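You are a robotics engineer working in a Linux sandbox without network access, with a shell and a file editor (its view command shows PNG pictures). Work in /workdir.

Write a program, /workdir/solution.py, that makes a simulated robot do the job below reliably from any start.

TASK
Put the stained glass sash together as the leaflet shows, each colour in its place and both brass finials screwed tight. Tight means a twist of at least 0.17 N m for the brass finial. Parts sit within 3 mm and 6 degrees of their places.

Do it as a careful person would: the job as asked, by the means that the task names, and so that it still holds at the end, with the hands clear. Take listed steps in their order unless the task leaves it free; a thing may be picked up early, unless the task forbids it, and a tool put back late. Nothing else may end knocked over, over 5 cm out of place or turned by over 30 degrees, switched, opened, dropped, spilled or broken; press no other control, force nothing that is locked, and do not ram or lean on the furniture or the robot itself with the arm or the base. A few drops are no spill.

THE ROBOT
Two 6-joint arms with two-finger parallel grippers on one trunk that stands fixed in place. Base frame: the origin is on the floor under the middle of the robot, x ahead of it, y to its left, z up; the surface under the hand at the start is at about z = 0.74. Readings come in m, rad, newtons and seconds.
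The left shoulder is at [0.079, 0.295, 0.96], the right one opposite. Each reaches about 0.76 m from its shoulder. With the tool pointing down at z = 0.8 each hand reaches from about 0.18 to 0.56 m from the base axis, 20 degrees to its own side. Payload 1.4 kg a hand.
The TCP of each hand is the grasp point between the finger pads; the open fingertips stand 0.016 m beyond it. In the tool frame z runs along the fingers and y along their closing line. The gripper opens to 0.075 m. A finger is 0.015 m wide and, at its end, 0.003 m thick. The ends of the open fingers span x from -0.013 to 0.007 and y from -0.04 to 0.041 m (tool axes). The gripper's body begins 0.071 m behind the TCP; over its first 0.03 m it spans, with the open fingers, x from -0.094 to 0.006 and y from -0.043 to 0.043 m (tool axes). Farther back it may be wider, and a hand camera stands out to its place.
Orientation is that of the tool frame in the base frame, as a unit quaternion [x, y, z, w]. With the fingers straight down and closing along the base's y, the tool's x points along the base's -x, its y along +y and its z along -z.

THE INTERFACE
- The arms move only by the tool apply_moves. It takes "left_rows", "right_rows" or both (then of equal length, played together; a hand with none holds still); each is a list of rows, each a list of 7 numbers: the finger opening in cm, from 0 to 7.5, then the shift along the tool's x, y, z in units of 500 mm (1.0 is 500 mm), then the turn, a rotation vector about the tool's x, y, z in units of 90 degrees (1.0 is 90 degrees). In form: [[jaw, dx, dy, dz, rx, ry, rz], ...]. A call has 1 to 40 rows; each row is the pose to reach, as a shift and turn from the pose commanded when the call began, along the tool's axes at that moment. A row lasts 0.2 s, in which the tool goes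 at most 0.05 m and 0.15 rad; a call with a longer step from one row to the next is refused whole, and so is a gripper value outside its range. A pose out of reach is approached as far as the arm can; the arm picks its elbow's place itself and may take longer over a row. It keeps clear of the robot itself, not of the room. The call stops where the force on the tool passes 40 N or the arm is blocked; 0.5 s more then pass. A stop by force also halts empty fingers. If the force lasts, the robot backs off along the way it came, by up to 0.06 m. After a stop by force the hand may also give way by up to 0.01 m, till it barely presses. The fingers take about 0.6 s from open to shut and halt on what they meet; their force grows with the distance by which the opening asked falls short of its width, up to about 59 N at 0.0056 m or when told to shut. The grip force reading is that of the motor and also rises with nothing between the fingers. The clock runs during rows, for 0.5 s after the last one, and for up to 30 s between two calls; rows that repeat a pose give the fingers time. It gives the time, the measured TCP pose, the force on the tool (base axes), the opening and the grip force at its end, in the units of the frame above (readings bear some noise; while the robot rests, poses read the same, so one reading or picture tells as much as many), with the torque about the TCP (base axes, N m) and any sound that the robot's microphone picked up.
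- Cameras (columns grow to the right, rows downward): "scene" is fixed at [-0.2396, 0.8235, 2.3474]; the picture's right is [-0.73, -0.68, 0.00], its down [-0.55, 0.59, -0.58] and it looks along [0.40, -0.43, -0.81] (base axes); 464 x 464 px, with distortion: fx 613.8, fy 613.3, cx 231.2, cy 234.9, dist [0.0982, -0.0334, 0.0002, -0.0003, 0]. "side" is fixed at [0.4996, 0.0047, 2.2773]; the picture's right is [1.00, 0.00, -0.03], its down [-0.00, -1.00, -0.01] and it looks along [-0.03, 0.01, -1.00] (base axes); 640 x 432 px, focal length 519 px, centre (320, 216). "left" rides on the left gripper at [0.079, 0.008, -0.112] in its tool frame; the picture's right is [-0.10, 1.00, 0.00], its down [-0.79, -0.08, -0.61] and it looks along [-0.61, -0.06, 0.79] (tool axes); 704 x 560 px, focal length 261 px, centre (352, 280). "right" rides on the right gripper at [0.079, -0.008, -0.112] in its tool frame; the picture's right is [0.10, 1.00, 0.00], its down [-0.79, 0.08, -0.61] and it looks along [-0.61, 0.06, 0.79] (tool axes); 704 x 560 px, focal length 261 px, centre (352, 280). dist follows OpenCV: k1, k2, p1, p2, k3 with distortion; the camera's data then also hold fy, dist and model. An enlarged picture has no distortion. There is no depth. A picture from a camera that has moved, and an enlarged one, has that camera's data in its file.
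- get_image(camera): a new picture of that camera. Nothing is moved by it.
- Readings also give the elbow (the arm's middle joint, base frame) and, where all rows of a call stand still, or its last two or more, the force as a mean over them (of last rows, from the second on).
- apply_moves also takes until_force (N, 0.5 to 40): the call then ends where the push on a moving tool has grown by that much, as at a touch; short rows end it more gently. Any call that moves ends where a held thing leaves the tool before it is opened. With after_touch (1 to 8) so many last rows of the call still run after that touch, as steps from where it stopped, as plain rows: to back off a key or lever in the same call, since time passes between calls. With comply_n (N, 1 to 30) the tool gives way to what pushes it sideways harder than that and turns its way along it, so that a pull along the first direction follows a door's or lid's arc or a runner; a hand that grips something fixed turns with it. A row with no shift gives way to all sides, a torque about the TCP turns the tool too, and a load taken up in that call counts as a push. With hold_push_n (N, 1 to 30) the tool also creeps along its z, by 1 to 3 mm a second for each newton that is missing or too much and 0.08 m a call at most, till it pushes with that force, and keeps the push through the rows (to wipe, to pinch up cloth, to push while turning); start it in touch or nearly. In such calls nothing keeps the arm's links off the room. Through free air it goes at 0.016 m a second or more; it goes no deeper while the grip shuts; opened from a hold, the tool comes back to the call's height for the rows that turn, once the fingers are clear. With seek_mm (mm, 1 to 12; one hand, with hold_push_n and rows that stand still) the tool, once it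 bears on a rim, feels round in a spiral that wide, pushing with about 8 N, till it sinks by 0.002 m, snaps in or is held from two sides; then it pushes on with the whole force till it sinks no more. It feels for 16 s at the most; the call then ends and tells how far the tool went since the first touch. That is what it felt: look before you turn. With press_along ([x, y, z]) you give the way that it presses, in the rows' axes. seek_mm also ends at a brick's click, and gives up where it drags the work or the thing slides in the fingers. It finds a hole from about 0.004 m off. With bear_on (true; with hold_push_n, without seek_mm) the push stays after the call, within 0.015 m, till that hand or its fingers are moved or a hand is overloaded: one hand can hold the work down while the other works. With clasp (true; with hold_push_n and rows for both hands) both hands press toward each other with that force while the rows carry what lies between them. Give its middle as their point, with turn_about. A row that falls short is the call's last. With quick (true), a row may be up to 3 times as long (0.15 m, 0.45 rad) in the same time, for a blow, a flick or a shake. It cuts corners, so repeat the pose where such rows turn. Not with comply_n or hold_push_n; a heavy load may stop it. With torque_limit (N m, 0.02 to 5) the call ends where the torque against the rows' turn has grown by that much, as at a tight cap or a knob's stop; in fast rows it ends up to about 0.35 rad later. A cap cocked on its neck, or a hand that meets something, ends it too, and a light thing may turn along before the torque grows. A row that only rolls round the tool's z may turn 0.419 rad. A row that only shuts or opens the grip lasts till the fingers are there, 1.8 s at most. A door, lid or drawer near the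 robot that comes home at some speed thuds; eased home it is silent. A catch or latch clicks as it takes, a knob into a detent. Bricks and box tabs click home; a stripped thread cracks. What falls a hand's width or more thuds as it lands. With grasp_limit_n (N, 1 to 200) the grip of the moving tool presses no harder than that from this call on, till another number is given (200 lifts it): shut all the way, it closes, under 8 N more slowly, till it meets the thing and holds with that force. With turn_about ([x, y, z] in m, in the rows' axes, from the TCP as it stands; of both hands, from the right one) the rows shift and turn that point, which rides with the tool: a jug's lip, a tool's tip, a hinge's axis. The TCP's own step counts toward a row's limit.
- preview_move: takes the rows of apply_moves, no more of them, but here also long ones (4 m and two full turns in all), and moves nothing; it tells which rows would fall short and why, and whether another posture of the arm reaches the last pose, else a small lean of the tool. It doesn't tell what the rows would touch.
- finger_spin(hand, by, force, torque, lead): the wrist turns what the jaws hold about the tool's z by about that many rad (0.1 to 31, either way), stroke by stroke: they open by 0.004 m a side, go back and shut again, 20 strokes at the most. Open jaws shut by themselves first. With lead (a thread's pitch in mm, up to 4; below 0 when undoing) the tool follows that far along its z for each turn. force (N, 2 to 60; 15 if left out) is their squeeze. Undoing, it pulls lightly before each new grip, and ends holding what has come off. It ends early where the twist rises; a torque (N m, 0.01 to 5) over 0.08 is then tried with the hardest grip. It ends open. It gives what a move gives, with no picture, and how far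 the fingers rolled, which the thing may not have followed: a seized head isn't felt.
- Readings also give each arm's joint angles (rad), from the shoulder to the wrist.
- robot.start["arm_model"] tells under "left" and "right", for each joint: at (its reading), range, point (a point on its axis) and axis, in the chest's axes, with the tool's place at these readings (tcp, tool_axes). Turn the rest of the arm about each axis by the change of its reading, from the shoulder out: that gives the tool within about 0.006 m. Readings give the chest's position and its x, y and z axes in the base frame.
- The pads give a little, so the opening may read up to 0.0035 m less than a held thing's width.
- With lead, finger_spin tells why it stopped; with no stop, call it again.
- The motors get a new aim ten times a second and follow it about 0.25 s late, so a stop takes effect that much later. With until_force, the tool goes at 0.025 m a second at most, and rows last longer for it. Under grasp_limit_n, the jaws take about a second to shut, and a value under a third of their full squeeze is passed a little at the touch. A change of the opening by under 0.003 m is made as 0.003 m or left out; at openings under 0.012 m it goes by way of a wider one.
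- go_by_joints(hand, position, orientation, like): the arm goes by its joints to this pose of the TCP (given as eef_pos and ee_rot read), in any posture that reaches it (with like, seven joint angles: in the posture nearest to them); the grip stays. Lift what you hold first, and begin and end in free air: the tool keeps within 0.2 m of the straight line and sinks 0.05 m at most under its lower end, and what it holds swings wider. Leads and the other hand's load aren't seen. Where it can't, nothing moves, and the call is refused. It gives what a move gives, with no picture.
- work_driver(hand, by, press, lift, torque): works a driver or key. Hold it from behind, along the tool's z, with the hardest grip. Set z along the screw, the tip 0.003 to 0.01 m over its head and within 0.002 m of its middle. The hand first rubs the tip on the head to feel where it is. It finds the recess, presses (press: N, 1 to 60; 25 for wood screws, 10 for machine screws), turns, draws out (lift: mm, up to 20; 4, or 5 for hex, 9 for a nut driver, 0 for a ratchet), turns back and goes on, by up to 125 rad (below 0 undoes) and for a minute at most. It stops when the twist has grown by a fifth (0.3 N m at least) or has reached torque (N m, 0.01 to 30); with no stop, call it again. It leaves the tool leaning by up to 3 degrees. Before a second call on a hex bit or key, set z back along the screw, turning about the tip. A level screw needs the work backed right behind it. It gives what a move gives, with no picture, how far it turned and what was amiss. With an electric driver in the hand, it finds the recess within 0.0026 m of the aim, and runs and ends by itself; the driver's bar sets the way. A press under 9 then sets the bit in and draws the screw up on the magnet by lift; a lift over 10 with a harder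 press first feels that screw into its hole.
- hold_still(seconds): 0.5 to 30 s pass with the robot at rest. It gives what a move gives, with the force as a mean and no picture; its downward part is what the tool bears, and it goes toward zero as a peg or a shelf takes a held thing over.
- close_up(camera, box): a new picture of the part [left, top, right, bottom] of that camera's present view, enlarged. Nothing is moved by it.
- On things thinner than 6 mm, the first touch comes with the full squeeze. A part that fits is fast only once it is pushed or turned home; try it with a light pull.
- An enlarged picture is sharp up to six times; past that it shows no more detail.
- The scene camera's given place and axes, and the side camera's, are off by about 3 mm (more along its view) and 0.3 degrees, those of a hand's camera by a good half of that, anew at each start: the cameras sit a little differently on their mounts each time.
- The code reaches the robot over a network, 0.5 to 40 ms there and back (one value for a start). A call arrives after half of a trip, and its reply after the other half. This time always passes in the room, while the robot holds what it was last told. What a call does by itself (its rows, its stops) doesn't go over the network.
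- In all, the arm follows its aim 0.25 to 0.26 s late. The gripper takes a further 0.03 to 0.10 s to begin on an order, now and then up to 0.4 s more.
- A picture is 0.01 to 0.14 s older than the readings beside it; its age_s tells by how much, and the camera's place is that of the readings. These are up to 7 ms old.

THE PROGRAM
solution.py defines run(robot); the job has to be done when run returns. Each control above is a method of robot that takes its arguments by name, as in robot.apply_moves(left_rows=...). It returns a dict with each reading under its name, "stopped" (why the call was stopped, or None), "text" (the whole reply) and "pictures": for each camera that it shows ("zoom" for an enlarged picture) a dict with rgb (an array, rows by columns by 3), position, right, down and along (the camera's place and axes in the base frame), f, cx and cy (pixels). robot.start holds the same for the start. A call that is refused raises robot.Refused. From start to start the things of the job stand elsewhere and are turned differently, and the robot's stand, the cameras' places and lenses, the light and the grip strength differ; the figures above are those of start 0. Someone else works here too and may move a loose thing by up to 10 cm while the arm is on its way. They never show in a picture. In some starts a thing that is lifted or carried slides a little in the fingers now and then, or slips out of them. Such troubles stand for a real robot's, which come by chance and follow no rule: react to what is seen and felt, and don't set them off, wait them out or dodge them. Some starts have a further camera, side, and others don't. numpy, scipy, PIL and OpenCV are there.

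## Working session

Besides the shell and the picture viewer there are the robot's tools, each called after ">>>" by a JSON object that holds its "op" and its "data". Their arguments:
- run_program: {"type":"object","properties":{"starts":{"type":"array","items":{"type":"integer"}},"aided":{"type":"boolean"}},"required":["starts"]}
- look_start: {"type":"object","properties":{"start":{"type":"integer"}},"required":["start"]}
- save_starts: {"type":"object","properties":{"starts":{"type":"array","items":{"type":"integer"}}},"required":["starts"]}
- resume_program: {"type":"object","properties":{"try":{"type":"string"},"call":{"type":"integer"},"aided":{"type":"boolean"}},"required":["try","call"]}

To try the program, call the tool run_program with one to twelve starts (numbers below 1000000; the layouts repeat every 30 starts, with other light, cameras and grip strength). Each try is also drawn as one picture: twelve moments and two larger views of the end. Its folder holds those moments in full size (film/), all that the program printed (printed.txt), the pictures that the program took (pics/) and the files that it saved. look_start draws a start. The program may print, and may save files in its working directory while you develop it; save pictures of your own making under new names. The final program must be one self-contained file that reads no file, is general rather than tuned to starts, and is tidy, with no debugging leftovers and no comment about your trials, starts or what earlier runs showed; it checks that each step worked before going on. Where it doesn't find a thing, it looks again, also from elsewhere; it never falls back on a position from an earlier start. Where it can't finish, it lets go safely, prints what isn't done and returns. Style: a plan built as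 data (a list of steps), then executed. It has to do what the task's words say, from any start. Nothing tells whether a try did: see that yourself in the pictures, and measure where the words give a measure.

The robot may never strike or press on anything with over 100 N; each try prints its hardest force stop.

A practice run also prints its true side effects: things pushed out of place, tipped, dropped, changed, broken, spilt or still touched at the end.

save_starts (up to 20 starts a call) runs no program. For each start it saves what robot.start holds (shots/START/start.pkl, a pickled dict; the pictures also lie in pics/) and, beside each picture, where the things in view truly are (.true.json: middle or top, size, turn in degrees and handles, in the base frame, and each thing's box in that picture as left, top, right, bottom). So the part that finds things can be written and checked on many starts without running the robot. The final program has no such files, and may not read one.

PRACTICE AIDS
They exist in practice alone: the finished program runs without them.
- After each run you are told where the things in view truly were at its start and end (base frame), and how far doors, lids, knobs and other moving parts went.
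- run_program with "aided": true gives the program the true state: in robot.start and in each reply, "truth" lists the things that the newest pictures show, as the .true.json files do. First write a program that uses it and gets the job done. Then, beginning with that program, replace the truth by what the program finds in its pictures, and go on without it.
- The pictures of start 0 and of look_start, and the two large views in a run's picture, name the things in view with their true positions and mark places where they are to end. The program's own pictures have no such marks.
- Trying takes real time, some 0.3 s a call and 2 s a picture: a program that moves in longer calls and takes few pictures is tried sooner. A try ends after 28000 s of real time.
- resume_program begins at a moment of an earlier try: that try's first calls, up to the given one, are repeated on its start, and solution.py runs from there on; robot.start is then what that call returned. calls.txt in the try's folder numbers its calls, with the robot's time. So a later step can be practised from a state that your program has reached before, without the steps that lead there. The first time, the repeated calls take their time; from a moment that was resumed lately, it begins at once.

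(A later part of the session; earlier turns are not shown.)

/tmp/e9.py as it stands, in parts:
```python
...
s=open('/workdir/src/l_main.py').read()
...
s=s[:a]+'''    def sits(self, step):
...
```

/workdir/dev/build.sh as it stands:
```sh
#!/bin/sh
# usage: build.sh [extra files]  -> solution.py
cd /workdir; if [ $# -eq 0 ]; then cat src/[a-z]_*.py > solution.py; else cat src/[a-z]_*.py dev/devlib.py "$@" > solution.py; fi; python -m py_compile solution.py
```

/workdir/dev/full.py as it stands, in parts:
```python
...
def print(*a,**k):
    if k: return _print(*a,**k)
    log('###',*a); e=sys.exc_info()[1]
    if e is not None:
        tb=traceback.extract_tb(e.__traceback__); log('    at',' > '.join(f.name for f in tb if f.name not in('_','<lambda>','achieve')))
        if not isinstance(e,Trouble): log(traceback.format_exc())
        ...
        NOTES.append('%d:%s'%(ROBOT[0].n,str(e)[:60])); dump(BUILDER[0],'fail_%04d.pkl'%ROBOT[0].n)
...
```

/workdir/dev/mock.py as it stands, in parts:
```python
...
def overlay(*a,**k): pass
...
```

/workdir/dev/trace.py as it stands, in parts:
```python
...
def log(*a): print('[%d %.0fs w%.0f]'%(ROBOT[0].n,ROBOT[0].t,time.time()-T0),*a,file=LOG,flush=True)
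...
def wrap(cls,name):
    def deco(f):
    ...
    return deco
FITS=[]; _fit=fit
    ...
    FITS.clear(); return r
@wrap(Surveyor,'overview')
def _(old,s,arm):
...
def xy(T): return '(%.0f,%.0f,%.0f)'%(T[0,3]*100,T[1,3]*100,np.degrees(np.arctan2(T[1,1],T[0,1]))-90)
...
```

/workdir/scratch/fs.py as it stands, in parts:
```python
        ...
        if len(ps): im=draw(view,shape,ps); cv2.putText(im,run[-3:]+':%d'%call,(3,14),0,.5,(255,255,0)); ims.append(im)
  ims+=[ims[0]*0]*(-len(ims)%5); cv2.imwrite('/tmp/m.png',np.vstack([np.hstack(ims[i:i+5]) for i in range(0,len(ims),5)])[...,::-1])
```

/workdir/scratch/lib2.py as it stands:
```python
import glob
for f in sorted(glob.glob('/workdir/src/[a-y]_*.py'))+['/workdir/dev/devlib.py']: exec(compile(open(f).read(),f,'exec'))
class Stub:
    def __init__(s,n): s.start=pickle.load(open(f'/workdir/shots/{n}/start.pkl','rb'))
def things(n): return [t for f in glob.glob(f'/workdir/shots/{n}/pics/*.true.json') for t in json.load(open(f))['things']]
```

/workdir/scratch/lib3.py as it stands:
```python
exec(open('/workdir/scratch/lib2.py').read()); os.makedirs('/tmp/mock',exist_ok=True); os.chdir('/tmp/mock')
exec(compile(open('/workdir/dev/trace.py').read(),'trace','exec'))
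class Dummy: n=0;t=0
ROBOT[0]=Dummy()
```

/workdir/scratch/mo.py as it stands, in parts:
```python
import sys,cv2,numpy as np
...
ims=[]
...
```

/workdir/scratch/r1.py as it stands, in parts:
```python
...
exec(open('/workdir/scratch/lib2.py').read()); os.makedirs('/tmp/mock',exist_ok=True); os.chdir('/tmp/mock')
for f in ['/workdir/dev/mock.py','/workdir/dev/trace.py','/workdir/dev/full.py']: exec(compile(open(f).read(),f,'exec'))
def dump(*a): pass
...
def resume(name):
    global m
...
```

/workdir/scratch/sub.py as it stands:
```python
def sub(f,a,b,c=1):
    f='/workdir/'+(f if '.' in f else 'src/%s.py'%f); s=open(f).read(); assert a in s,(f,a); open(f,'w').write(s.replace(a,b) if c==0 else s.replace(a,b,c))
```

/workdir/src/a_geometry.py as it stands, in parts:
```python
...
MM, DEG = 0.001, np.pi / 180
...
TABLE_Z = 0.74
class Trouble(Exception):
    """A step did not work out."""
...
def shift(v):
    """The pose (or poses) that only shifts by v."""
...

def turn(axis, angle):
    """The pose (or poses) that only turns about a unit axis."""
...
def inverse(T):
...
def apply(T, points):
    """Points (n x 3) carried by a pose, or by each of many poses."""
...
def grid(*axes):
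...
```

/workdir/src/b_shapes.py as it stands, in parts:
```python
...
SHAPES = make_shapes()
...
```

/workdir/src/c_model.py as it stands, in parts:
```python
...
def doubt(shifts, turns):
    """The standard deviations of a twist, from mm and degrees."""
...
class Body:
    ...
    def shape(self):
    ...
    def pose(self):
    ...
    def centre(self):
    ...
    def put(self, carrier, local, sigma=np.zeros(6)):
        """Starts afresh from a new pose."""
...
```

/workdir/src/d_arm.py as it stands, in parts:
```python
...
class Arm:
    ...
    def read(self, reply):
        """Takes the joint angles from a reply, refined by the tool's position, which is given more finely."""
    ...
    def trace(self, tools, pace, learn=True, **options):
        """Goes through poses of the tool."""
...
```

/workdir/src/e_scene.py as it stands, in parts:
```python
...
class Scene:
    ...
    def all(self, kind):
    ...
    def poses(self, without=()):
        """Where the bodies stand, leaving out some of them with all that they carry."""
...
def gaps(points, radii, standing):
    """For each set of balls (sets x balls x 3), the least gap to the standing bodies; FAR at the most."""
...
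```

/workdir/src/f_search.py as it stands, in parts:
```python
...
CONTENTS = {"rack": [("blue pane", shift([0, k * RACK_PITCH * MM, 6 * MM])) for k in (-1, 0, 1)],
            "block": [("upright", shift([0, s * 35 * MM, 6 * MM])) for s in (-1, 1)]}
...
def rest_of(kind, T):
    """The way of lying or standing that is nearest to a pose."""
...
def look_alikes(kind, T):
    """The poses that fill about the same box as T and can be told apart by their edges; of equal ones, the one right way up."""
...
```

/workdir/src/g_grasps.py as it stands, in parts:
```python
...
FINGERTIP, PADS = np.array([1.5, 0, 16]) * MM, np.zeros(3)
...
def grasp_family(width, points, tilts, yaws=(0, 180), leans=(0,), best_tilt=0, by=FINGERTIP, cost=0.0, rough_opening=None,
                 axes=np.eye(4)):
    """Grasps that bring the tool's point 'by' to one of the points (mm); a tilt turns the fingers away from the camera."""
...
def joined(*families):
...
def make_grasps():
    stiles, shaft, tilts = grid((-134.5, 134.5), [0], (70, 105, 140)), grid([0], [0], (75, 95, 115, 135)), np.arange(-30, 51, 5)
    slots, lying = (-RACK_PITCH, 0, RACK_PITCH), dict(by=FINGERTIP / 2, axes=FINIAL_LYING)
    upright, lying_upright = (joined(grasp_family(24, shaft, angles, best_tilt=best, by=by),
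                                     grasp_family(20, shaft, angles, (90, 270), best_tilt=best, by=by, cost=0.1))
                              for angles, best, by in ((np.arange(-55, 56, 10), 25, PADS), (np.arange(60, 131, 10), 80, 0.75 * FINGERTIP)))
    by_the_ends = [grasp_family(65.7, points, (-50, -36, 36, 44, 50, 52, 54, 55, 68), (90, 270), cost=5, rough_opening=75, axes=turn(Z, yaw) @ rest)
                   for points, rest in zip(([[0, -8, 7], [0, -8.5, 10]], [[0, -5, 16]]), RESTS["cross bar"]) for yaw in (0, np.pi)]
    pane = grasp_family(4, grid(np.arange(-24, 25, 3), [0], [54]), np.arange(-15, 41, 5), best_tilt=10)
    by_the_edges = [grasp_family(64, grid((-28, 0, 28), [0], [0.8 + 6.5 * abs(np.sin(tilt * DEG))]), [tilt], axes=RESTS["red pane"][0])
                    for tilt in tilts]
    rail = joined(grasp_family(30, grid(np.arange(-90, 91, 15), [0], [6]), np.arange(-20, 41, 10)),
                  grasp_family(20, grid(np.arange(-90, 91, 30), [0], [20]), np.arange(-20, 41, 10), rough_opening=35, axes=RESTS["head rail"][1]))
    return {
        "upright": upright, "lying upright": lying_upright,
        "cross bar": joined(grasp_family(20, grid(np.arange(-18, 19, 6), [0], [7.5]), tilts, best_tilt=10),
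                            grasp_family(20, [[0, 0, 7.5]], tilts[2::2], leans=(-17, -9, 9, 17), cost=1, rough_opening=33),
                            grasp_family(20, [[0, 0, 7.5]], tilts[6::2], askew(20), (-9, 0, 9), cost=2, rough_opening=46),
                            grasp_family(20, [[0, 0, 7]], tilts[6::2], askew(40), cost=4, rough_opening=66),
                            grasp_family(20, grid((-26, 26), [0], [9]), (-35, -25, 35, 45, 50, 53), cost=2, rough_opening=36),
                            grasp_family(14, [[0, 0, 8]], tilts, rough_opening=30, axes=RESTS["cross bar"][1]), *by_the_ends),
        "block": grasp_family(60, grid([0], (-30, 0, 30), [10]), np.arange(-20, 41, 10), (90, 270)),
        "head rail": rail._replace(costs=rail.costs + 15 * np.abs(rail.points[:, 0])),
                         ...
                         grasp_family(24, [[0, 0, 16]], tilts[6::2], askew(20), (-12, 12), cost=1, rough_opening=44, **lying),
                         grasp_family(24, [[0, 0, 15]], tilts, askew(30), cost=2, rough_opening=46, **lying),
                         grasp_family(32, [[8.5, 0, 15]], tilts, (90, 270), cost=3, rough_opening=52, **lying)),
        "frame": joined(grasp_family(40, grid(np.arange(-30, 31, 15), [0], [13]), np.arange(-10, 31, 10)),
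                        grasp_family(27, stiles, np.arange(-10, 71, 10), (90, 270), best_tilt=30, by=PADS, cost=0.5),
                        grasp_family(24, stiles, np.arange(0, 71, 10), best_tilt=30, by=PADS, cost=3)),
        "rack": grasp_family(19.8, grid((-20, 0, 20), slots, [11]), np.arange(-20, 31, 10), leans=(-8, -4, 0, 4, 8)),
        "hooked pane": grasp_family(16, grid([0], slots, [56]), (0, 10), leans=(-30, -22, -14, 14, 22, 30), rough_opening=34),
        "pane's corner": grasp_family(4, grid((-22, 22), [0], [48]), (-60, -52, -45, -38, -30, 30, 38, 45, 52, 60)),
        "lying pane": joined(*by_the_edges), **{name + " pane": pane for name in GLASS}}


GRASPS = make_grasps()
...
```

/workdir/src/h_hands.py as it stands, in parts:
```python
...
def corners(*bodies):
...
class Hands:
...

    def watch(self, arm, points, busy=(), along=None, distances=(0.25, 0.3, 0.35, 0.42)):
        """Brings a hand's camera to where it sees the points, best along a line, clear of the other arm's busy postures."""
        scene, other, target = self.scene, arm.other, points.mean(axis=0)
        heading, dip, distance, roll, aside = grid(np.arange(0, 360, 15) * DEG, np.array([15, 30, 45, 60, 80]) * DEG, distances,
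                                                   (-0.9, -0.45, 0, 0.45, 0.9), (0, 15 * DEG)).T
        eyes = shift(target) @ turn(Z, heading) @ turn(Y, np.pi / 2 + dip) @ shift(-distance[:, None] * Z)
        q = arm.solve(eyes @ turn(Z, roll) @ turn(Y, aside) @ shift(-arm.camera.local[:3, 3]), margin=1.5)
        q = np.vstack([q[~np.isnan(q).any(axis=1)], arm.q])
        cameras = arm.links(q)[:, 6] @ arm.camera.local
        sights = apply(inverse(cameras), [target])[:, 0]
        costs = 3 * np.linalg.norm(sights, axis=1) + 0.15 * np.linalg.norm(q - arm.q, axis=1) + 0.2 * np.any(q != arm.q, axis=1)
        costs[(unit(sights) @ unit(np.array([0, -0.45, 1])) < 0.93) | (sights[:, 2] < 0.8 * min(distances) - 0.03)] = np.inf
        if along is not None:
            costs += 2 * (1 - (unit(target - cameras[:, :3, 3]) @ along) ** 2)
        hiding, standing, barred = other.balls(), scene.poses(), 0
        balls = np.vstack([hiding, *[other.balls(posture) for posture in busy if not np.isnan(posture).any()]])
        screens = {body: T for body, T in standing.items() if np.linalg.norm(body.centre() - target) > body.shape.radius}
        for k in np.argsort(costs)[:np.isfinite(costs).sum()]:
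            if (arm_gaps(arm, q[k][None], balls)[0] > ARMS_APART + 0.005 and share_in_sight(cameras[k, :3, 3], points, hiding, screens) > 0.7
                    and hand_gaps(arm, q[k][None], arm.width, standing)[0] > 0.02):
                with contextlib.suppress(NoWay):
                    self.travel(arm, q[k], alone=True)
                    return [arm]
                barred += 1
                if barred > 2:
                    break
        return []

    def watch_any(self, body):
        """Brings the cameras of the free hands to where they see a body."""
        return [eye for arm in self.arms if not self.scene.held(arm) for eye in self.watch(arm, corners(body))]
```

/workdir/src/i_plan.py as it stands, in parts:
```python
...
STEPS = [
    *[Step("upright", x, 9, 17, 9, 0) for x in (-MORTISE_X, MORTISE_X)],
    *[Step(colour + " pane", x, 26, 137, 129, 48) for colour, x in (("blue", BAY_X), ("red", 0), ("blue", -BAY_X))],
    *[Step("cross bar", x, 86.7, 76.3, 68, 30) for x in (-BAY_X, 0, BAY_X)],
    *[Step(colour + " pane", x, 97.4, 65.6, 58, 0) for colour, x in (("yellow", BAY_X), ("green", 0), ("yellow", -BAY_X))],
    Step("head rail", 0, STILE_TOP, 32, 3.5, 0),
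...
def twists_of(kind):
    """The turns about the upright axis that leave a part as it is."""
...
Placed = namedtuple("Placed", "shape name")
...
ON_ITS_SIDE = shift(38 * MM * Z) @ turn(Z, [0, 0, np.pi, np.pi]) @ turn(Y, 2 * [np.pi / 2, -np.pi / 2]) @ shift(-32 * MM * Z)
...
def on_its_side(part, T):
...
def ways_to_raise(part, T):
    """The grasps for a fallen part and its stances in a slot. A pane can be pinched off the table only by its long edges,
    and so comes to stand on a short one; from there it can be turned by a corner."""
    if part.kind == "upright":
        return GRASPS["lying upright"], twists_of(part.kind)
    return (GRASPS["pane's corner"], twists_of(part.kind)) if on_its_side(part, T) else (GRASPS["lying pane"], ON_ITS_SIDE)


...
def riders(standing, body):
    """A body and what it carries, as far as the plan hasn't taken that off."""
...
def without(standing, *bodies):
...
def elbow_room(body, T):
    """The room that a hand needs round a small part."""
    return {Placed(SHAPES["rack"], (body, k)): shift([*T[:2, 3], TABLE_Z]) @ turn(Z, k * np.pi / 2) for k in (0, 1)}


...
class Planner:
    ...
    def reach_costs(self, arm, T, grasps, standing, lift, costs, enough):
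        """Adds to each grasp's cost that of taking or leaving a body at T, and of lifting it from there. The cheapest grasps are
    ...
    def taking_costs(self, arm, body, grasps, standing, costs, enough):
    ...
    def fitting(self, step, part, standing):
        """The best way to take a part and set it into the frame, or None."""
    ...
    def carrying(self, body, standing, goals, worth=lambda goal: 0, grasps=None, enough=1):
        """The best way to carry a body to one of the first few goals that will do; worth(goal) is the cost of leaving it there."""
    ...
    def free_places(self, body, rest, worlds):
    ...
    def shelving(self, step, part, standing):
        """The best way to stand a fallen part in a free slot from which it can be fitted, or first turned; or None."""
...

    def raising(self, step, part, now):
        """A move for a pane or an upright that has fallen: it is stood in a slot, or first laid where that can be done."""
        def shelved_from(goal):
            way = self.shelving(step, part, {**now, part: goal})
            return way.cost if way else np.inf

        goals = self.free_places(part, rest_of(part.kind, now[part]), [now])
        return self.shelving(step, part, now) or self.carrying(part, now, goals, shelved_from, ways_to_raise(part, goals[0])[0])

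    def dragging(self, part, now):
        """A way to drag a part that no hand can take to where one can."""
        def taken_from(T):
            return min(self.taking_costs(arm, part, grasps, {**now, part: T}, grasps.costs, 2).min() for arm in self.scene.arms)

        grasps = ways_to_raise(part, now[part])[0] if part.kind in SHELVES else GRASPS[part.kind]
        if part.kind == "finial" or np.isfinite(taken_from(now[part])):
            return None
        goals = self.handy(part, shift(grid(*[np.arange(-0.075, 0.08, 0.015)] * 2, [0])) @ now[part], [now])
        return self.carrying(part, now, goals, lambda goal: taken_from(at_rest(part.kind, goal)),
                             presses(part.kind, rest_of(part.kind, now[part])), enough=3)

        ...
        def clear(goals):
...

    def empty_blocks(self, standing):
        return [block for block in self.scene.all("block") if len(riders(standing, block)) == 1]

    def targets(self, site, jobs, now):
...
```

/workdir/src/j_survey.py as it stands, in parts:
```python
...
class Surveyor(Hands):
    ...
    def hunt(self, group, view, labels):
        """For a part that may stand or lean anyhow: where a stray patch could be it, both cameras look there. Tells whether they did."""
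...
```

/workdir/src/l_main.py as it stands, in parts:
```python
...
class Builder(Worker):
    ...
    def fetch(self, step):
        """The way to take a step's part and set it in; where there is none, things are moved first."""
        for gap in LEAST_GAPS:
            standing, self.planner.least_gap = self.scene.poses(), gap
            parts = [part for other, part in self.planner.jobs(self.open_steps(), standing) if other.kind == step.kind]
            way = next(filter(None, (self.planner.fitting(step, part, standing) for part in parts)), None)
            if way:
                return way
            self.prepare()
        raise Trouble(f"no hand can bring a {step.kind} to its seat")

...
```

```bash
cd /workdir; for r in 287 266; do echo == $r; sed -n '/DROP/,$p' runs/034_start$r/log.txt | grep "^\[" | grep -v " site " | cut -c1-190 | head -30; done; python scratch/mo.py /tmp/m.png 2 0.7 runs/034_start287/v0218.jpg runs/034_start287/v0222.jpg runs/034_start287/p0223.jpg runs/034_start287/film/11_463s.png
```

```text
== 287
[210 354s w828] DROP red pane after 0.05 [ 428.08 -220.01  829.67]
[211 355s w829] ### Couldn't set in the red pane at 0 mm yet: dropped red pane.
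[211 355s w829]     at install > transfer
[216 362s w865]   LOST lr red pane 0.05/0.05/0.05/0.03/0.06/0.04/0.05/0.06/0.08 d[0. 0. 0. 0. 0. 0.]
[218 374s w877]  overview left hand 0.63 ['red pane']
[219 374s w883]   prove red pane False [ 46. -29.] 23 22 11 17 13 17 19 14 11 15
[220 374s w886]   prove red pane False [ 44. -28.] 20 23 10 21 16 20 17 13 12 13
[222 381s w890]  overview right hand 0.58 ['red pane']
[223 381s w893]   prove red pane True [ 46. -21.] 11 44 45 44 31 45 45 44 43 44 [ 455.94 -216.93  743.64] [0.01 0.98 0.19]
[223 381s w990] CARRY cross bar to (36,52,-9)
[223 381s w990] take cross bar left hand grasp [-29.   0.  19.   0. 130.   0.]  at [55.5 -9.9 74.7]
[225 416s w1010]   look l cross bar 0.60 d[ 0.9  0.7  0.  -0.   0.  -0.2]
[227 418s w1012]   look l cross bar 0.54 d[ 0.3  0.2  0.   0.  -0.  -0. ]
[230 421s w1014]   settle 2 [-0.4  -1.41 -0.35] -> [-0.04  0.55 -1.09] [ 0.   -0.03 -0.  ]
[231 422s w1015]   width 19.0 force 55
[234 430s w1027]   look l cross bar 0.51 d[-0.3 -0.2  0.1  0.1 -0.2 -0.2]
[240 436s w1033]   look l cross bar 0.52 d[-0.1  0.7  0.  -0.  -0.   0.2]
[240 436s w1033]   down at (36,52,-9)
[240 436s w1033] CARRY finial to (46,15,-75)
[240 436s w1033] take finial left hand grasp [-11.  -2.   6. -25.  71.  -2.] rough at [ 40.1 -17.6  75.2]
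[242 444s w1048]   look l finial 0.56/0.56/0.56/0.56/0.27/0.27/0.11 d[ 0.  -0.7 -0.5 -1.6  0.  -0. ]
[244 447s w1058]   look l finial 0.57/0.58/0.56/0.58/0.27/0.25/0.13 d[ 0.   0.  -0.1 -0.3  0.   0. ]
[245 450s w1060]   settle 0 [ 0.65 -0.98 -0.12] -> [ 0.65 -0.98 -0.12] [-0.25  0.05  0.24]
[246 451s w1061]   width 26.9 force 55
[254 462s w1077]   look l finial 0.15/0.48/0.17/0.48/0.25/0.27/0.09 d[-0.   5.8  1.  19.3  0.   0. ]
[254 462s w1077]   down at (46,15,-75)
[254 462s w1331] ### Couldn't set in the red pane at 0 mm yet: no hand can bring a red pane to its seat.
[254 462s w1331]     at install > fetch
[254 462s w1502] ### Couldn't set in the red pane at 0 mm yet: no hand can bring a red pane to its seat.
[254 462s w1502]     at install > fetch
== 266
[179 295s w652] DROP upright after 0.09 [441.97 136.75 919.2 ]
[180 296s w654]    ! apply_moves heard: thud
[180 296s w654] ### Couldn't set in the upright at 43.7 mm yet: dropped upright.
[180 296s w654]     at install > transfer
[185 302s w684]   LOST lr upright 0.06/0.08/0.09/0.07/0.09/0.09/0.08/0.06/0.09 d[0. 0. 0. 0. 0. 0.]
[188 318s w697]  overview left hand 0.57 ['upright']
[189 318s w701]   prove upright True [36. 20.] 24 17 29 22 48 47 29 24 21 17 18 14 [365.41 192.73 746.19] [-0.99 -0.13 -0.04]
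[189 318s w751] CARRY block to (52,-8,-153)
[189 318s w751] take block left hand grasp [  -0.   21.   23. -104.  104.   38.]  at [46.1 17.5 75.1]
[191 351s w772]   look l block 0.64 d[-0.6 -0.2  0.  -0.  -0.  -0.4]
[193 353s w775]   look l block 0.62 d[-0.  -0.1  0.  -0.   0.   0. ]
[196 356s w777]   settle 2 [ 1.05 -0.85 -0.03] -> [-0.82 -0.56 -0.84] [0.09 0.18 0.07]
[197 358s w779]   width 59.5 force 60
[199 362s w784]    ! apply_moves stopped in row 6 (left hand): the held thing left the tool; the commanded pose is now the measured one
[199 362s w784] ### Couldn't set in the upright at 43.7 mm yet: the left hand was stopped: stopped in row 6 (left hand): the held thing left the tool; the commanded pose is now the measured 
[199 362s w784]     at install > fetch > prepare > carry > travel > follow > send
[205 370s w796]   LOST lr block 0.02/0.06/0.02/0.06 d[0. 0. 0. 0. 0. 0.]
[207 376s w801]  overview left hand 0.58 ['block']
[208 376s w805]   prove block True [49. 15.] 68 [493.4  138.96 751.35] [ 0. -0.  1.]
[208 376s w884] CARRY block to (50,-8,-171)
[209 410s w903] take block left hand grasp [  -0.   -7.   25. -110.  110.   30.]  at [49.3 13.9 75.1]
[211 412s w908]   look l block 0.70 d[-0.4  0.2  0.  -0.  -0.   0. ]
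[213 415s w911]   look l block 0.70 d[ 0.1 -0.   0.   0.  -0.   0.1]
[214 416s w916]   settle 0 [ 0.6  -0.28  0.76] -> [ 0.6  -0.28  0.76] [ 0.11 -0.01  0.11]
[215 417s w918]   width 59.5 force 61
[218 421s w924]   look l block 0.61 d[-0.2  0.2  0.2 -0.  -0.1  0. ]
[224 428s w931]   look l block 0.64 d[ 0.2  0.6  0.   0.  -0.  -0. ]
[224 428s w931]   down at (50,-8,-172)
[224 428s w1071] ### Couldn't set in the upright at 43.7 mm yet: no hand can bring a upright to its seat.
[224 428s w1071]     at install > fetch
```

View /tmp/m.png

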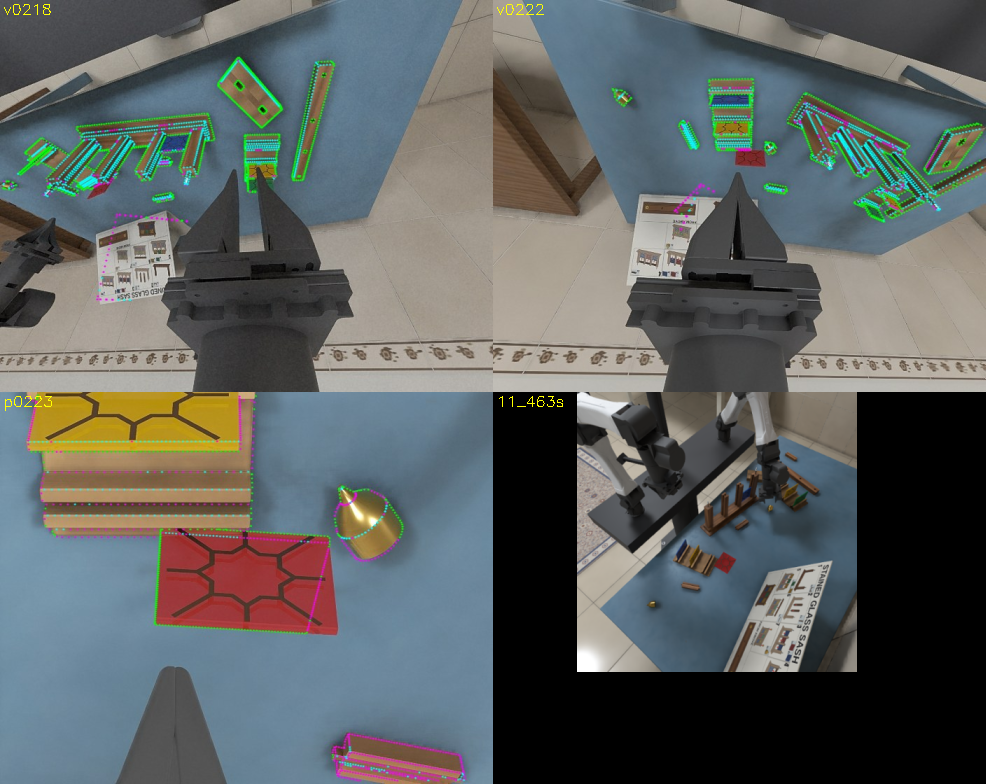

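```bash
cd /workdir; export OMP_NUM_THREADS=1; cat > /tmp/ed.py <<'EOF'
exec(open('/workdir/scratch/sub.py').read())
sub('h_hands','def watch(self, arm, points, busy=(), along=None, distances=(0.25, 0.3, 0.35, 0.42)):','def watch(self, arm, points, busy=(), along=None, farthest=0.42):')
sub('h_hands','''np.array([15, 30, 45, 60, 80]) * DEG, distances,
                                                   (-0.9, -0.45, 0, 0.45, 0.9), (0, 15 * DEG)).T''','''np.array([15, 30, 45, 60, 80]) * DEG,
                                                   (0.25, 0.3, 0.35, farthest), (-0.9, -0.45, 0, 0.45, 0.9), (0, 15 * DEG)).T''')
sub('h_hands','(sights[:, 2] < 0.8 * min(distances) - 0.03)]','(sights[:, 2] < 0.17)]')
sub('h_hands','for eye in self.watch(arm, corners(body))]','for eye in self.watch(arm, corners(body), farthest=0.5)]')
sub('i_plan','''    return (GRASPS["pane's corner"], twists_of(part.kind)) if on_its_side(part, T) else (GRASPS["lying pane"], ON_ITS_SIDE)''',
'''    return (GRASPS["lying pane"], ON_ITS_SIDE) if abs(T[2, 1]) > 0.8 else (GRASPS["standing pane"], twists_of(part.kind))''')
sub('g_grasps','''        "pane's corner": grasp_family(4, grid((-22, 22), [0], [48]), (-60, -52, -45, -38, -30, 30, 38, 45, 52, 60)),''',
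'''        "standing pane": joined(pane, grasp_family(4, grid((-22, 22), [0], [48]), (-60, -52, -45, -38, -30, 30, 38, 45, 52, 60))),''')
sub('l_main','''raise Trouble(f"no hand can bring a {step.kind} to its seat")''','''raise Trouble(f"no hand can bring the {step.kind} to its seat")''')
sub('dev/trace.py','''@wrap(Surveyor,'overview')''','''@wrap(Surveyor,'hunt')
def _(old,s,g,v,l):
    FITS.clear(); r=old(s,g,v,l); b=g[0]
    if r: log('  hunt',b,g not in s.missing,' '.join('%.0f'%(100*f[1].get(b,0)) for f in FITS),b.centre()*1000,b.pose()[2,:3])
    for i,v in enumerate(FITS[-1][0] if FITS else []): overlay(s.scene,v,'h%04d_%d.jpg'%(ROBOT[0].n,i))
    FITS.clear(); return r
@wrap(Surveyor,'overview')''')
EOF
python /tmp/ed.py; cat scratch/st.py; cat scratch/sts.sh; cat scratch/r1.py
```

```text
# st.py mode seeds : planner stress test in the mock. mode: r (real layout seed%30) | s (synthetic), + d (drop small) p (drop pane) u (drop upright)
import sys; MODE,SEEDS=sys.argv[1],sys.argv[2:]; sys.argv=sys.argv[:1]
exec(open('/workdir/scratch/r1.py').read()); os.makedirs('/workdir/scratch/st',exist_ok=True)
CAL=np.load('/workdir/scratch/calib.npy'); LAY=[]
for n in range(30):
    sc=Scene(Stub(n)); from_truth(sc,things(n)); LAY.append(sc)
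def flat(kind,T): return apply(T,SHAPES[kind].skin)[:,:2]
def reach(T): return min(np.linalg.norm(T[:2,3]-arm_base(h)[:2]) for h in SIDE)
def survey(s):
    rg=np.random.default_rng(SEED); sc=s.scene; from_truth(sc,things(SEED%30))
    if 's' in MODE:
        loose=sorted([b for b in sc.bodies if not b.carrier],key=lambda b:['frame','rack','block','head rail','cross bar','finial'].index(b.kind))
        while True:
            placed=[]
            for b in loose:
                for _ in range(60):
                    c=[o for o in LAY[rg.integers(30)].all(b.kind) if b.kind!='rack' or o.pose()[1,3]*b.pose()[1,3]>0]; T=c[rg.integers(len(c))].pose()
                    small=b.kind in('cross bar','finial'); T=shift([*T[:2,3]+rg.normal(0,.02 if small else .008,2),0])@turn(Z,rg.uniform(-3.2,3.2) if small else rg.normal(0,.06))@shift([*-T[:2,3],0])@T
                    p=flat(b.kind,T)
                    if reach(T)<.69 and p[:,0].min()>.21 and all(cdist(p,o).min()>.018 and (b.kind=='frame' or np.linalg.norm(p.mean(0)-o.mean(0))>.05) for o in placed): placed.append(p); b.local=T; break
                else: break
            else: break
    for a,c in zip(s.arms,CAL[rg.integers(len(CAL),size=2),[0,1]]): sc.filter.mean[a.places]=c
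    sc.table=ConvexHull(grid((.19,1.0),(-.68,.68))).equations
    s.missing=[]; s.frame=s.planner.frame=sc.all('frame')[0]
    for a in s.arms: s.travel(a,REST)
    s.rg=rg; s.todrop=None
    if 'd' in MODE: s.todrop=(rg.choice(['finial','cross bar','head rail']),rg.integers(2))
    if 'p' in MODE: s.todrop=('pane',rg.integers(6))
    if 'u' in MODE: s.todrop=('upright',rg.integers(2))
PLAN[0]=PLAN[0]._replace(action=survey)
@wrap(Hands,'travel')
def _(old,s,arm,goal,**k):
    b=s.scene.held(arm); q0=arm.q; old(s,arm,goal,**k)
    if b and getattr(s,'todrop',None) and s.todrop[0] in b.kind:
        if s.todrop[1]: s.todrop=(s.todrop[0],s.todrop[1]-1); return
        s.todrop=None; rg=s.rg; rests=RESTS[b.kind]; st=s.scene.poses([b])
        for i in range(500):
            P=(arm.links(q0+rg.uniform(0,.8)*(arm.q-q0))[6]@b.relative())[:2,3]+rg.normal(0,.02+i*3e-4,2)
            T=at_rest(b.kind,shift([*P,0])@turn(Z,rg.uniform(-3.2,3.2))@rests[rg.integers(len(rests)) if rg.uniform()<.6 else 0])
            if gaps(apply(T,b.shape.skin)[None],0,st)[0]>.001 and flat(b.kind,T)[:,0].min()>.2: break
        b.put(None,T); b.jog(1,1); s.whereabouts.pop(b); arm.burden=[]; arm.grip(.03); log('DROPPED',b,xy(T),T[2,:3]); raise Trouble('dropped '+b.kind)
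def dump(obj,name):
    if name.startswith('fail'): Pk(open('/workdir/scratch/st/%s%d_fail%d.pkl'%(MODE,SEED,len(NOTES)),'wb')).dump(obj)
    elif obj.done==1: Pk(open('/workdir/scratch/st/%s%d_start.pkl'%(MODE,SEED),'wb')).dump(obj)
ATTEMPTS=4; _p=_print
for SEED in (s for a in SEEDS for s in (range(*map(int,a.split(':'))) if ':' in a else [int(a)])):
    LOG=open('/workdir/scratch/st/%s%d.log'%(MODE,SEED),'w'); m=Mock(SEED%30); NOTES.clear(); t=time.process_time(); _print=lambda *a,**k: k and _p(*a,**k); run(m)
    _p(MODE,SEED,'OK' if BUILDER[0].done==len(PLAN) else 'FAIL@%d'%BUILDER[0].done,m.calls,'%.0fs'%(time.process_time()-t),[n.split(':',1)[-1][:45] for n in NOTES[:3]],flush=True)
cat $* | sort -k1,1 -k2,2n | awk '$3!="OK" || ($6!="[]" && !($6~/dropped/ && $0!~/,/)) {print; next} {n++; t+=$5} END {print n" clean, mean cpu",t/(n+1e-9)}' | cut -c1-190 | tail -25
# r1.py run/state_pkl [ntasks] : replay in the mock from a logged state
exec(open('/workdir/scratch/lib2.py').read()); os.makedirs('/tmp/mock',exist_ok=True); os.chdir('/tmp/mock')
for f in ['/workdir/dev/mock.py','/workdir/dev/trace.py','/workdir/dev/full.py']: exec(compile(open(f).read(),f,'exec'))
def dump(*a): pass
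STIFFNESS=STIFFNESS*1e3
@wrap(Worker,'take')
def _(old,s,way): m.width_of=lambda h: float(way.grasp.widths); old(s,way)
@wrap(Worker,'screw')
def _(old,s,step,f): f.local=seat_of(step,-THREAD*MM); old(s,step,f)
@wrap(Worker,'twist')
def _(old,s,arm,*a): m.width_of=lambda h:.024; old(s,arm,*a); return True
def resume(name):
    global m
    m=Mock(int(name.split('start')[1].split('/')[0])%30); ROBOT[0]=Counted(m); W=BUILDER[0]=load('/workdir/runs/'+name); NOTES.clear()
    for a in W.arms: m.q[a.hand]=a.q; m.w[a.hand]=a.width; a.aim=a.q; a.lags*=1e-3
    return W
if __name__=='__main__' and len(sys.argv)>1 and sys.argv[1].endswith('pkl'):
    W=resume(sys.argv[1])
    for k in range(int(sys.argv[2]) if len(sys.argv)>2 else 1):
        if W.done<len(PLAN): log('TASK',W.done,PLAN[W.done].words); W.achieve(PLAN[W.done]); W.done+=1
```

```bash
cd /workdir; export OMP_NUM_THREADS=1; cat >> scratch/fs.py <<'EOF'
EOF
python - <<'EOF'
s=open('/workdir/scratch/fs.py').read()
s=s.replace("  ims+=[ims[0]*0]","    b=W.missing.pop()[0]; b.put(None,look_alikes(b.kind,T)[0],doubt(1,1)); sc.bodies.append(b); del W.picture; dump(W,'/workdir/runs/%s/found_%04d.pkl'%(run,int(n)))\n  ims+=[ims[0]*0]")
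open('/workdir/scratch/fs.py','w').write(s)
EOF
python scratch/fs.py 287:211:p:2 280:460:p:1 266:180:u:2 277:316:p:2 271:251:p:3 273:292:p:2 263:329:p:2 2>&1 | tail -3
for r in 287/found_0211 271/found_0251 273/found_0292 263/found_0329; do (echo == $r; timeout 500 python scratch/r1.py 034_start$r.pkl 2>&1 | grep -v "settle\|look\|width\|enter\|lower" | cut -c1-170 | head -14) ; done
```

```text
034_start273 301 0.81 4.3s ([409, -224, 781], [0.1, 0.09, 0.99])
034_start263 336 0.83 3.0s ([351, -132, 805], [0.98, 0.18, 0.06])
034_start263 338 0.83 4.7s ([358, -140, 800], [-0.05, 0.02, 1.0])
== 287/found_0211
[0 0s w0] TASK 5 set in the red pane at 0 mm
[0 0s w0] take red pane right hand grasp [   9.   -0.   70. -178.    0.   23.]  at [ 42.9 -22.   77.8]
== 271/found_0251
[0 0s w0] TASK 4 set in the blue pane at 87.4 mm
[0 0s w0] take blue pane left hand grasp [ -4.   0.  70.   0. 160.   0.]  at [33.9 26.4 78.2]
== 273/found_0292
[0 0s w0] TASK 5 set in the red pane at 0 mm
[0 0s w0] take red pane right hand grasp [  10.   -0.   70. -177.    0.   31.]  at [ 40.9 -22.4  78.1]
== 263/found_0329
[0 0s w0] TASK 5 set in the red pane at 0 mm
[0 0s w5] site (36,-6,90) bad 0 1s redR
[0 0s w5] take red pane right hand grasp [-28.   0.  69. 179.  -0.  16.]  at [ 35.8 -14.   80. ]
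[27 0s w6] take red pane right hand grasp [ -9.   0.  70.   0. 165.   0.]  at [ 50.8 -28.6  77.8]
```

```bash
cd /workdir; export OMP_NUM_THREADS=1; (for r in 280/found_0460 277/found_0316; do (echo == $r; timeout 280 python scratch/r1.py 034_start$r.pkl 2>&1 | grep -v "settle\|look\|width\|enter\|lower" | cut -c1-170 | head -14) ; done ) > /tmp/a.txt & (echo == 266; timeout 500 python scratch/r1.py 034_start266/found_0180.pkl 2>&1 | grep -v "settle\|look\|width\|enter\|lower" | cut -c1-170 | head -24); wait; cat /tmp/a.txt
```

```text
== 266
[0 0s w0] TASK 3 set in the upright at 43.7 mm
[0 0s w6] site (37,-5,-270) bad 1 2s bloL racL~ racL
[0 0s w8] site (38,-5,90) bad 1 2s bloL racL~ racL fraL
[0 0s w12] site (36,-6,90) bad 1.01 3s bloL croR fraL
[0 0s w15] site (36,-4,90) bad 1.01 3s bloL croR fraL
[0 0s w19] site (37,-5,-260) bad 1.01 4s bloL croR fraR
[0 0s w23] site (34,-8,80) bad 1.01 4s bloL finR fraL
[0 0s w27] site (37,-3,-250) bad 1.01 3s bloL croR fraR
[0 0s w31] site (33,-4,90) bad 1.01 4s bloL croR finR fraR
[0 0s w31] CARRY block to (52,-8,-153)
[0 0s w31] take block left hand grasp [  -0.   21.   23. -104.  104.   38.]  at [46.1 17.5 75.1]
[14 0s w31]   down at (52,-8,-153)
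[14 0s w31] CARRY rack to (59,16,74)
[14 0s w31] take rack left hand grasp [  1.  64.  72.  -0. 179. -22.] rough at [65.5 14.  75. ]
[27 0s w32]   down at (59,16,73)
[27 0s w33] site (37,-5,-270) bad 1.01 2s 
[27 0s w35] site (37,-5,-270) bad 1.01 2s 
[27 0s w37] site (37,-5,90) bad 1.01 2s fraL
[27 0s w39] site (37,-0,90) bad 13 1s croR
[27 0s w40] site (37,2,90) bad 13 1s croR
[27 0s w42] site (37,-3,90) bad 13 1s racL
[27 0s w43] site (38,1,80) bad 13 1s racL
[27 0s w45] site (37,5,90) bad 13 1s croR
[27 0s w46] site (37,-5,-270) bad 1.01 2s 
== 280/found_0460
[0 0s w0] TASK 5 set in the red pane at 0 mm
[0 0s w5] site (34,2,90) bad 0 1s redR redR redR
[0 0s w5] CARRY red pane to (41,-12,88)
[0 0s w5] take red pane right hand grasp [  31.   15.   32.   -5. -125.  125.]  at [ 56.1 -30.1  75.7]
[14 0s w6]   down at (41,-12,88)
[14 0s w6] take red pane right hand grasp [-35.  16.  32.  89.  16.  16.]  at [ 44.  -12.   74.2]
[41 0s w7] take red pane right hand grasp [-22.   0.  69.   0. 150.   0.]  at [ 59.3 -34.8  78.4]
[69 0s w9] take red pane right hand grasp [ -4.   0.  70.   0. 160.   0.]  at [ 59.3 -34.8  77.8]
== 277/found_0316
[0 0s w0] TASK 6 set in the blue pane at -87.4 mm
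[0 0s w5] site (34,0,-250) bad 0 1s bluR bluR bluR
[0 0s w5] CARRY blue pane to (47,-5,-254)
[0 0s w5] take blue pane right hand grasp [  3.  16.  32.  89. -12. -12.]  at [ 44.8 -12.3  75.7]
[14 0s w6]   down at (47,-5,-254)
[14 0s w6] take blue pane right hand grasp [-35.  16.  32.  89.  16.  16.]  at [50.  -4.  74.2]
[41 0s w7] take blue pane right hand grasp [-23.   0.  68.   0. 145.   0.]  at [ 51.  -22.1  78.4]
[69 0s w10] take blue pane right hand grasp [ -4.   0.  70.   0. 160.   0.]  at [ 51.  -22.1  77.8]
```

```bash
cd /workdir; export OMP_NUM_THREADS=1; cat > /tmp/t.py <<'EOF'
import sys; sys.argv=sys.argv[:1]
exec(open('/workdir/scratch/r1.py').read())
W=resume('034_start266/found_0180.pkl'); P=W.planner; now=W.scene.poses(); step=STEPS[1]
part=[b for b in W.scene.all('upright') if not b.carrier][0]
for b in W.scene.bodies:
    if not b.carrier: print(b,xy(b.pose()),'%.1f'%(1000*gaps(apply(now[part],part.shape.skin)[None],0,{b:now[b]})[0]),file=sys.stdout)
g=GRASPS['lying upright']
for arm in W.arms: print(arm,np.isfinite(P.taking_costs(arm,part,g,now,g.costs,500)).sum(),file=sys.stdout)
print(P.shelving(step,part,now),file=sys.stdout)
print(P.raising(step,part,now),file=sys.stdout)
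print(now[part].round(2),file=sys.stdout)
EOF
python /tmp/t.py 2>&1 | cut -c1-200 | tail -30
```

```text
frame (37,-5,-270) 23.1
block (46,17,-124) 0.1
head rail (44,42,26) 30.0
cross bar (34,27,1) 12.7
cross bar (30,10,-267) 30.0
finial (44,33,-62) 30.0
finial (39,-35,-238) 30.0
rack (50,-46,87) 30.0
cross bar (34,-52,-202) 30.0
rack (65,14,74) 30.0
leaflet (73,-47,-74) 30.0
upright (42,14,-221) -0.0
left hand 0
right hand 0
None
None
[[-0.08 -0.65 -0.75  0.42]
 [ 0.21 -0.75  0.63  0.14]
 [-0.98 -0.11  0.19  0.75]
 [ 0.    0.    0.    1.  ]]
```

```bash
cd /workdir; export OMP_NUM_THREADS=1; cat > /tmp/ed.py <<'EOF'
exec(open('/workdir/scratch/sub.py').read())
sub('i_plan','''    return {Placed(SHAPES["rack"], (body, k)): shift([*T[:2, 3], TABLE_Z]) @ turn(Z, k * np.pi / 2) for k in (0, 1)}''',
'''    spot = shift([*apply(T, [body.shape.centre])[0, :2], TABLE_Z])
    return {Placed(SHAPES["rack"], (body, k)): spot @ turn(Z, k * np.pi / 2) for k in (0, 1)}''')
EOF
python /tmp/ed.py;  (echo == 266; timeout 300 python scratch/r1.py 034_start266/found_0180.pkl 2>&1 | grep -v "settle\|look\|width\|enter\|lower" | cut -c1-170 | head -24)
```

```text
== 266
[0 0s w0] TASK 3 set in the upright at 43.7 mm
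[0 0s w7] site (37,-5,-270) bad 1 3s bloL croR croL racL~ racL
[0 0s w9] site (38,-5,90) bad 1 3s bloL croR croL racL~ racL fraL
[0 0s w14] site (36,-6,90) bad 1.01 4s bloL croR croL fraL
[0 0s w18] site (36,-4,90) bad 1.01 4s bloL croR croL fraL
[0 0s w22] site (37,-5,-260) bad 1.01 4s bloL croR croL fraR
[0 0s w26] site (34,-8,80) bad 1.01 4s bloL croR croL finR fraL
[0 0s w31] site (37,-3,-250) bad 1.01 4s bloL croR croL fraR
[0 0s w35] site (33,-4,90) bad 1.01 4s bloL croR croL finR fraR
[0 0s w35] CARRY block to (52,-8,-153)
[0 0s w35] take block left hand grasp [  -0.   21.   23. -104.  104.   38.]  at [46.1 17.5 75.1]
[14 0s w36]   down at (52,-8,-153)
[14 0s w36] CARRY cross bar to (28,-2,-254)
[15 0s w36] take cross bar right hand grasp [ 17.   0.  24.   0. 170.   0.]  at [29.8 10.  74.7]
[29 0s w37]   down at (28,-2,-254)
[29 0s w37] CARRY cross bar to (54,34,-45)
[29 0s w37] take cross bar left hand grasp [ 18.   0.  24.   0. 175.   0.]  at [33.6 26.6 74.7]
[43 0s w38]   down at (54,34,-45)
[43 0s w38] CARRY rack to (59,16,74)
[44 0s w39] take rack left hand grasp [  1.  64.  72.  -0. 179. -22.] rough at [65.5 14.  75. ]
[57 0s w39]   down at (59,16,74)
[57 0s w41] site (37,-5,-270) bad 1.01 2s 
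[57 0s w43] site (37,-5,-270) bad 1.01 2s 
[57 0s w45] site (37,-3,-260) bad 1.01 2s fraR
```

```bash
cd /workdir; export OMP_NUM_THREADS=1; cat > /tmp/ed.py <<'EOF'
exec(open('/workdir/scratch/sub.py').read())
s=open('/workdir/src/i_plan.py').read()
a=s.index('    def raising('); b=s.index('    def dragging')
s=s[:a]+'''    def raising(self, step, part, now):
        """A move for a pane or an upright that has fallen: it is stood in a slot, or it or its block is first put where that can be done."""
        def putting(body, rest, grasps):
            def shelved_from(goal):
                way = self.shelving(step, part, {**now, body: goal})
                return way.cost if way else np.inf

            return self.carrying(body, now, self.free_places(body, rest, [now]), shelved_from, grasps)

        rest = rest_of(part.kind, now[part])
        blocks = [block for block in self.scene.all("block") if part.kind == "upright" and len(riders(now, block)) == 1]
        return (self.shelving(step, part, now) or putting(part, rest, ways_to_raise(part, rest)[0])
                or next((putting(block, np.eye(4), None) for block in blocks), None))

'''+s[b:]
open('/workdir/src/i_plan.py','w').write(s)
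sub('i_plan','''    def empty_blocks(self, standing):
        return [block for block in self.scene.all("block") if len(riders(standing, block)) == 1]
''','''    def spare_blocks(self, standing):
        """The block isn't needed any more once both uprights are in the frame."""
        def is_in(upright):
            return np.allclose((inverse(standing[self.frame]) @ standing[upright])[1:3, 3], [0, STEPS[0].z * MM], atol=0.01)

        return self.scene.all("block") if all(map(is_in, self.scene.all("upright"))) else []
''')
sub('i_plan','empty_blocks','spare_blocks',0)
EOF
python /tmp/ed.py; grep -n "spare_blocks" src/i_plan.py | cut -c1-160; (echo == 266; timeout 300 python scratch/r1.py 034_start266/found_0180.pkl 2>&1 | grep -v "settle\|look\|width\|enter\|lower" | cut -c1-170 | head -24)
```

```text
370:    def spare_blocks(self, standing):
391:            if self.spare_blocks(now) and (goal is None or not self.heavy_move(rack, goal, bare)):
392:                goal = self.station(rack, panes, without(bare, *self.spare_blocks(now)))
404:        for block in self.spare_blocks(now):
== 266
[0 0s w0] TASK 3 set in the upright at 43.7 mm
[0 0s w8] site (37,-5,-270) bad 1.01 4s croR croL
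[0 0s w13] site (38,-5,90) bad 1.01 5s croL croL fraL
[0 0s w18] site (36,-6,90) bad 1.01 5s croR croL fraL
[0 0s w24] site (36,-4,90) bad 1.01 5s croR croL fraL
[0 0s w30] site (37,-5,-260) bad 1.01 5s croR croL fraR
[0 0s w36] site (34,-8,80) bad 1.01 6s croR croL finR fraL
[0 0s w41] site (37,-3,-250) bad 1.01 5s croR croL fraR
[0 0s w47] site (33,-4,90) bad 1.01 6s croR croL finR fraR
[0 0s w47] CARRY cross bar to (28,-6,-263)
[0 0s w47] take cross bar right hand grasp [-19.   0.  24.   0. 170.   0.]  at [29.8 10.  74.7]
[14 0s w50]   down at (28,-6,-263)
[14 0s w50] CARRY cross bar to (50,2,-93)
[15 0s w51] take cross bar left hand grasp [ 15.   0.  23.   0. 165.   0.]  at [33.6 26.6 74.7]
[29 0s w51]   down at (50,2,-93)
[29 0s w53] site (37,-5,-270) bad 1.01 2s 
[29 0s w56] site (37,-5,-270) bad 1.01 2s 
[29 0s w59] site (37,-5,-260) bad 1.01 3s fraR
[29 0s w63] site (37,-3,-250) bad 1.01 3s fraR
[29 0s w66] site (37,-4,90) bad 1.01 3s fraL
[29 0s w71] site (37,-9,-260) bad 1.01 4s finR fraR
[29 0s w75] site (36,-0,-250) bad 1.01 3s fraR
[29 0s w78] site (38,-6,-250) bad 1.01 4s fraR
[29 0s w81] site (37,-5,-270) bad 1.01 2s 
```

```bash
cd /workdir; export OMP_NUM_THREADS=1; cat > /tmp/t.py <<'EOF'
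import sys; sys.argv=sys.argv[:1]
exec(open('/workdir/scratch/r1.py').read())
def pr(*a): print(*a,file=sys.stdout)
W=resume('034_start266/found_0180.pkl'); P=W.planner; now=W.scene.poses(); step=STEPS[1]
part=[b for b in W.scene.all('upright') if not b.carrier][0]; block=W.scene.all('block')[0]
now=without(now,*W.scene.all('cross bar'))
g=GRASPS['lying upright']
for nw in (now,without(now,block)):
  for arm in W.arms: c=P.taking_costs(arm,part,g,nw,g.costs,500); k=np.isfinite(c); pr(arm,k.sum(),np.unique(g.points[k,2]),np.unique(np.round(np.degrees(np.arccos(-g.poses[k,2,2])))))
for arm in W.arms:
  for _,slot in CONTENTS['block']:
    for st in twists_of('upright'):
      after={**now,part:now[block]@slot@st}; c=P.reach_costs(arm,after[part],g,after,.04,g.costs,500); k=np.isfinite(c); pr(arm,k.sum(),np.unique(np.round(np.degrees(np.arccos(-g.poses[k,2,2])))),bool(P.fitting(step,part,after)))
pr(P.shelving(step,part,now)); r=P.raising(step,part,now); pr(r and (r.body,xy(r.goal)))
EOF
python /tmp/t.py 2>&1 | cut -c1-200 | tail -30
```

```text
left hand 0 [] []
right hand 0 [] []
left hand 0 [] []
right hand 0 [] []
left hand 6 [60. 70.] True
left hand 6 [60. 70.] True
left hand 11 [60. 70.] True
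left hand 11 [60. 70.] True
right hand 0 [] True
right hand 0 [] True
right hand 4 [60. 70.] True
right hand 4 [60. 70.] True
None
None
```

```bash
cd /workdir; export OMP_NUM_THREADS=1; cat > /tmp/ed.py <<'EOF'
exec(open('/workdir/scratch/sub.py').read())
sub('g_grasps','''    upright, lying_upright = (joined(grasp_family(24, shaft, angles, best_tilt=best, by=by),
                                     grasp_family(20, shaft, angles, (90, 270), best_tilt=best, by=by, cost=0.1))
                              for angles, best, by in ((np.arange(-55, 56, 10), 25, PADS), (np.arange(60, 131, 10), 80, 0.75 * FINGERTIP)))
''','''    upright, *lying_upright = (joined(grasp_family(24, shaft, angles, best_tilt=best, by=by),
                                      grasp_family(20, shaft, angles, (90, 270), best_tilt=best, by=by, cost=0.1))
                               for angles, best, by in ((np.arange(-55, 56, 10), 25, PADS), (np.arange(60, 131, 10), 80, 0.75 * FINGERTIP),
                                                        (np.arange(-130, -59, 10), -50, 0.75 * FINGERTIP)))
''')
sub('g_grasps','"lying upright": lying_upright,','"lying upright": joined(*lying_upright),')
EOF
python /tmp/ed.py; python /tmp/t.py 2>&1 | cut -c1-200 | tail -30;  (echo == 266; timeout 300 python scratch/r1.py 034_start266/found_0180.pkl 2>&1 | grep -v "settle\|look\|width\|enter\|lower" | cut -c1-170 | head -14)
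```

```text
left hand 5 [0.1  0.12 0.14] [60. 70. 80.]
right hand 0 [] []
left hand 5 [0.1  0.12 0.14] [60. 70. 80.]
right hand 0 [] []
left hand 6 [60. 70.] True
left hand 6 [60. 70.] True
left hand 11 [60. 70.] True
left hand 11 [60. 70.] True
right hand 0 [] True
right hand 0 [] True
right hand 4 [60. 70.] True
right hand 4 [60. 70.] True
None
(<__main__.Body object at 0x7f4001fb20a0>, '(46,-16,78)')
== 266
[0 0s w0] TASK 3 set in the upright at 43.7 mm
[0 0s w5] site (37,-5,-270) bad 0.01 2s uprL uprL
[0 0s w5] CARRY upright to (49,-12,85)
[0 0s w5] take upright left hand grasp [-11.   0. 120. 156.  -0.  90.]  at [36.  19.5 76.4]
[14 0s w7]   down at (49,-12,85)
[14 0s w7] take upright left hand grasp [-11.   0. 120.   0. 110.   0.]  at [50.  -4.3 75. ]
[41 0s w8] take upright left hand grasp [  0.   0. 115.   0. 155.   0.]  at [49.  15.5 82.8]
```

```bash
cd /workdir; export OMP_NUM_THREADS=1
(python scratch/st.py r 0:15 > /tmp/r_a.txt 2>&1; python scratch/st.py ru 0:8 >> /tmp/r_a.txt 2>&1) & (python scratch/st.py r 15:30 > /tmp/r_b.txt 2>&1;  python scratch/st.py rp 8:16 >> /tmp/r_b.txt 2>&1); wait; sh scratch/sts.sh /tmp/r_a.txt /tmp/r_b.txt
```

```text
Still running in the background as job /tmp/bash_jobs.1000/6a625dc34391 (pid 11142).
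```

```bash
cd /workdir; cat /tmp/bash_jobs.1000/6a625dc34391/stdout
```

```text
rp 8 OK 607 217s ['dropped red pane', 'no hand can bring the red pane to its seat']
45 clean, mean cpu 55.2
```

```bash
cd /workdir; cp -r src bak_src_1320; sh dev/build.sh dev/trace.py dev/full.py; wc -l solution.py; df -h /workdir | tail -1; du -sh runs
```

```text
2718 solution.py
/dev/vda        252G   14G   68G  18% /
12G	runs
```

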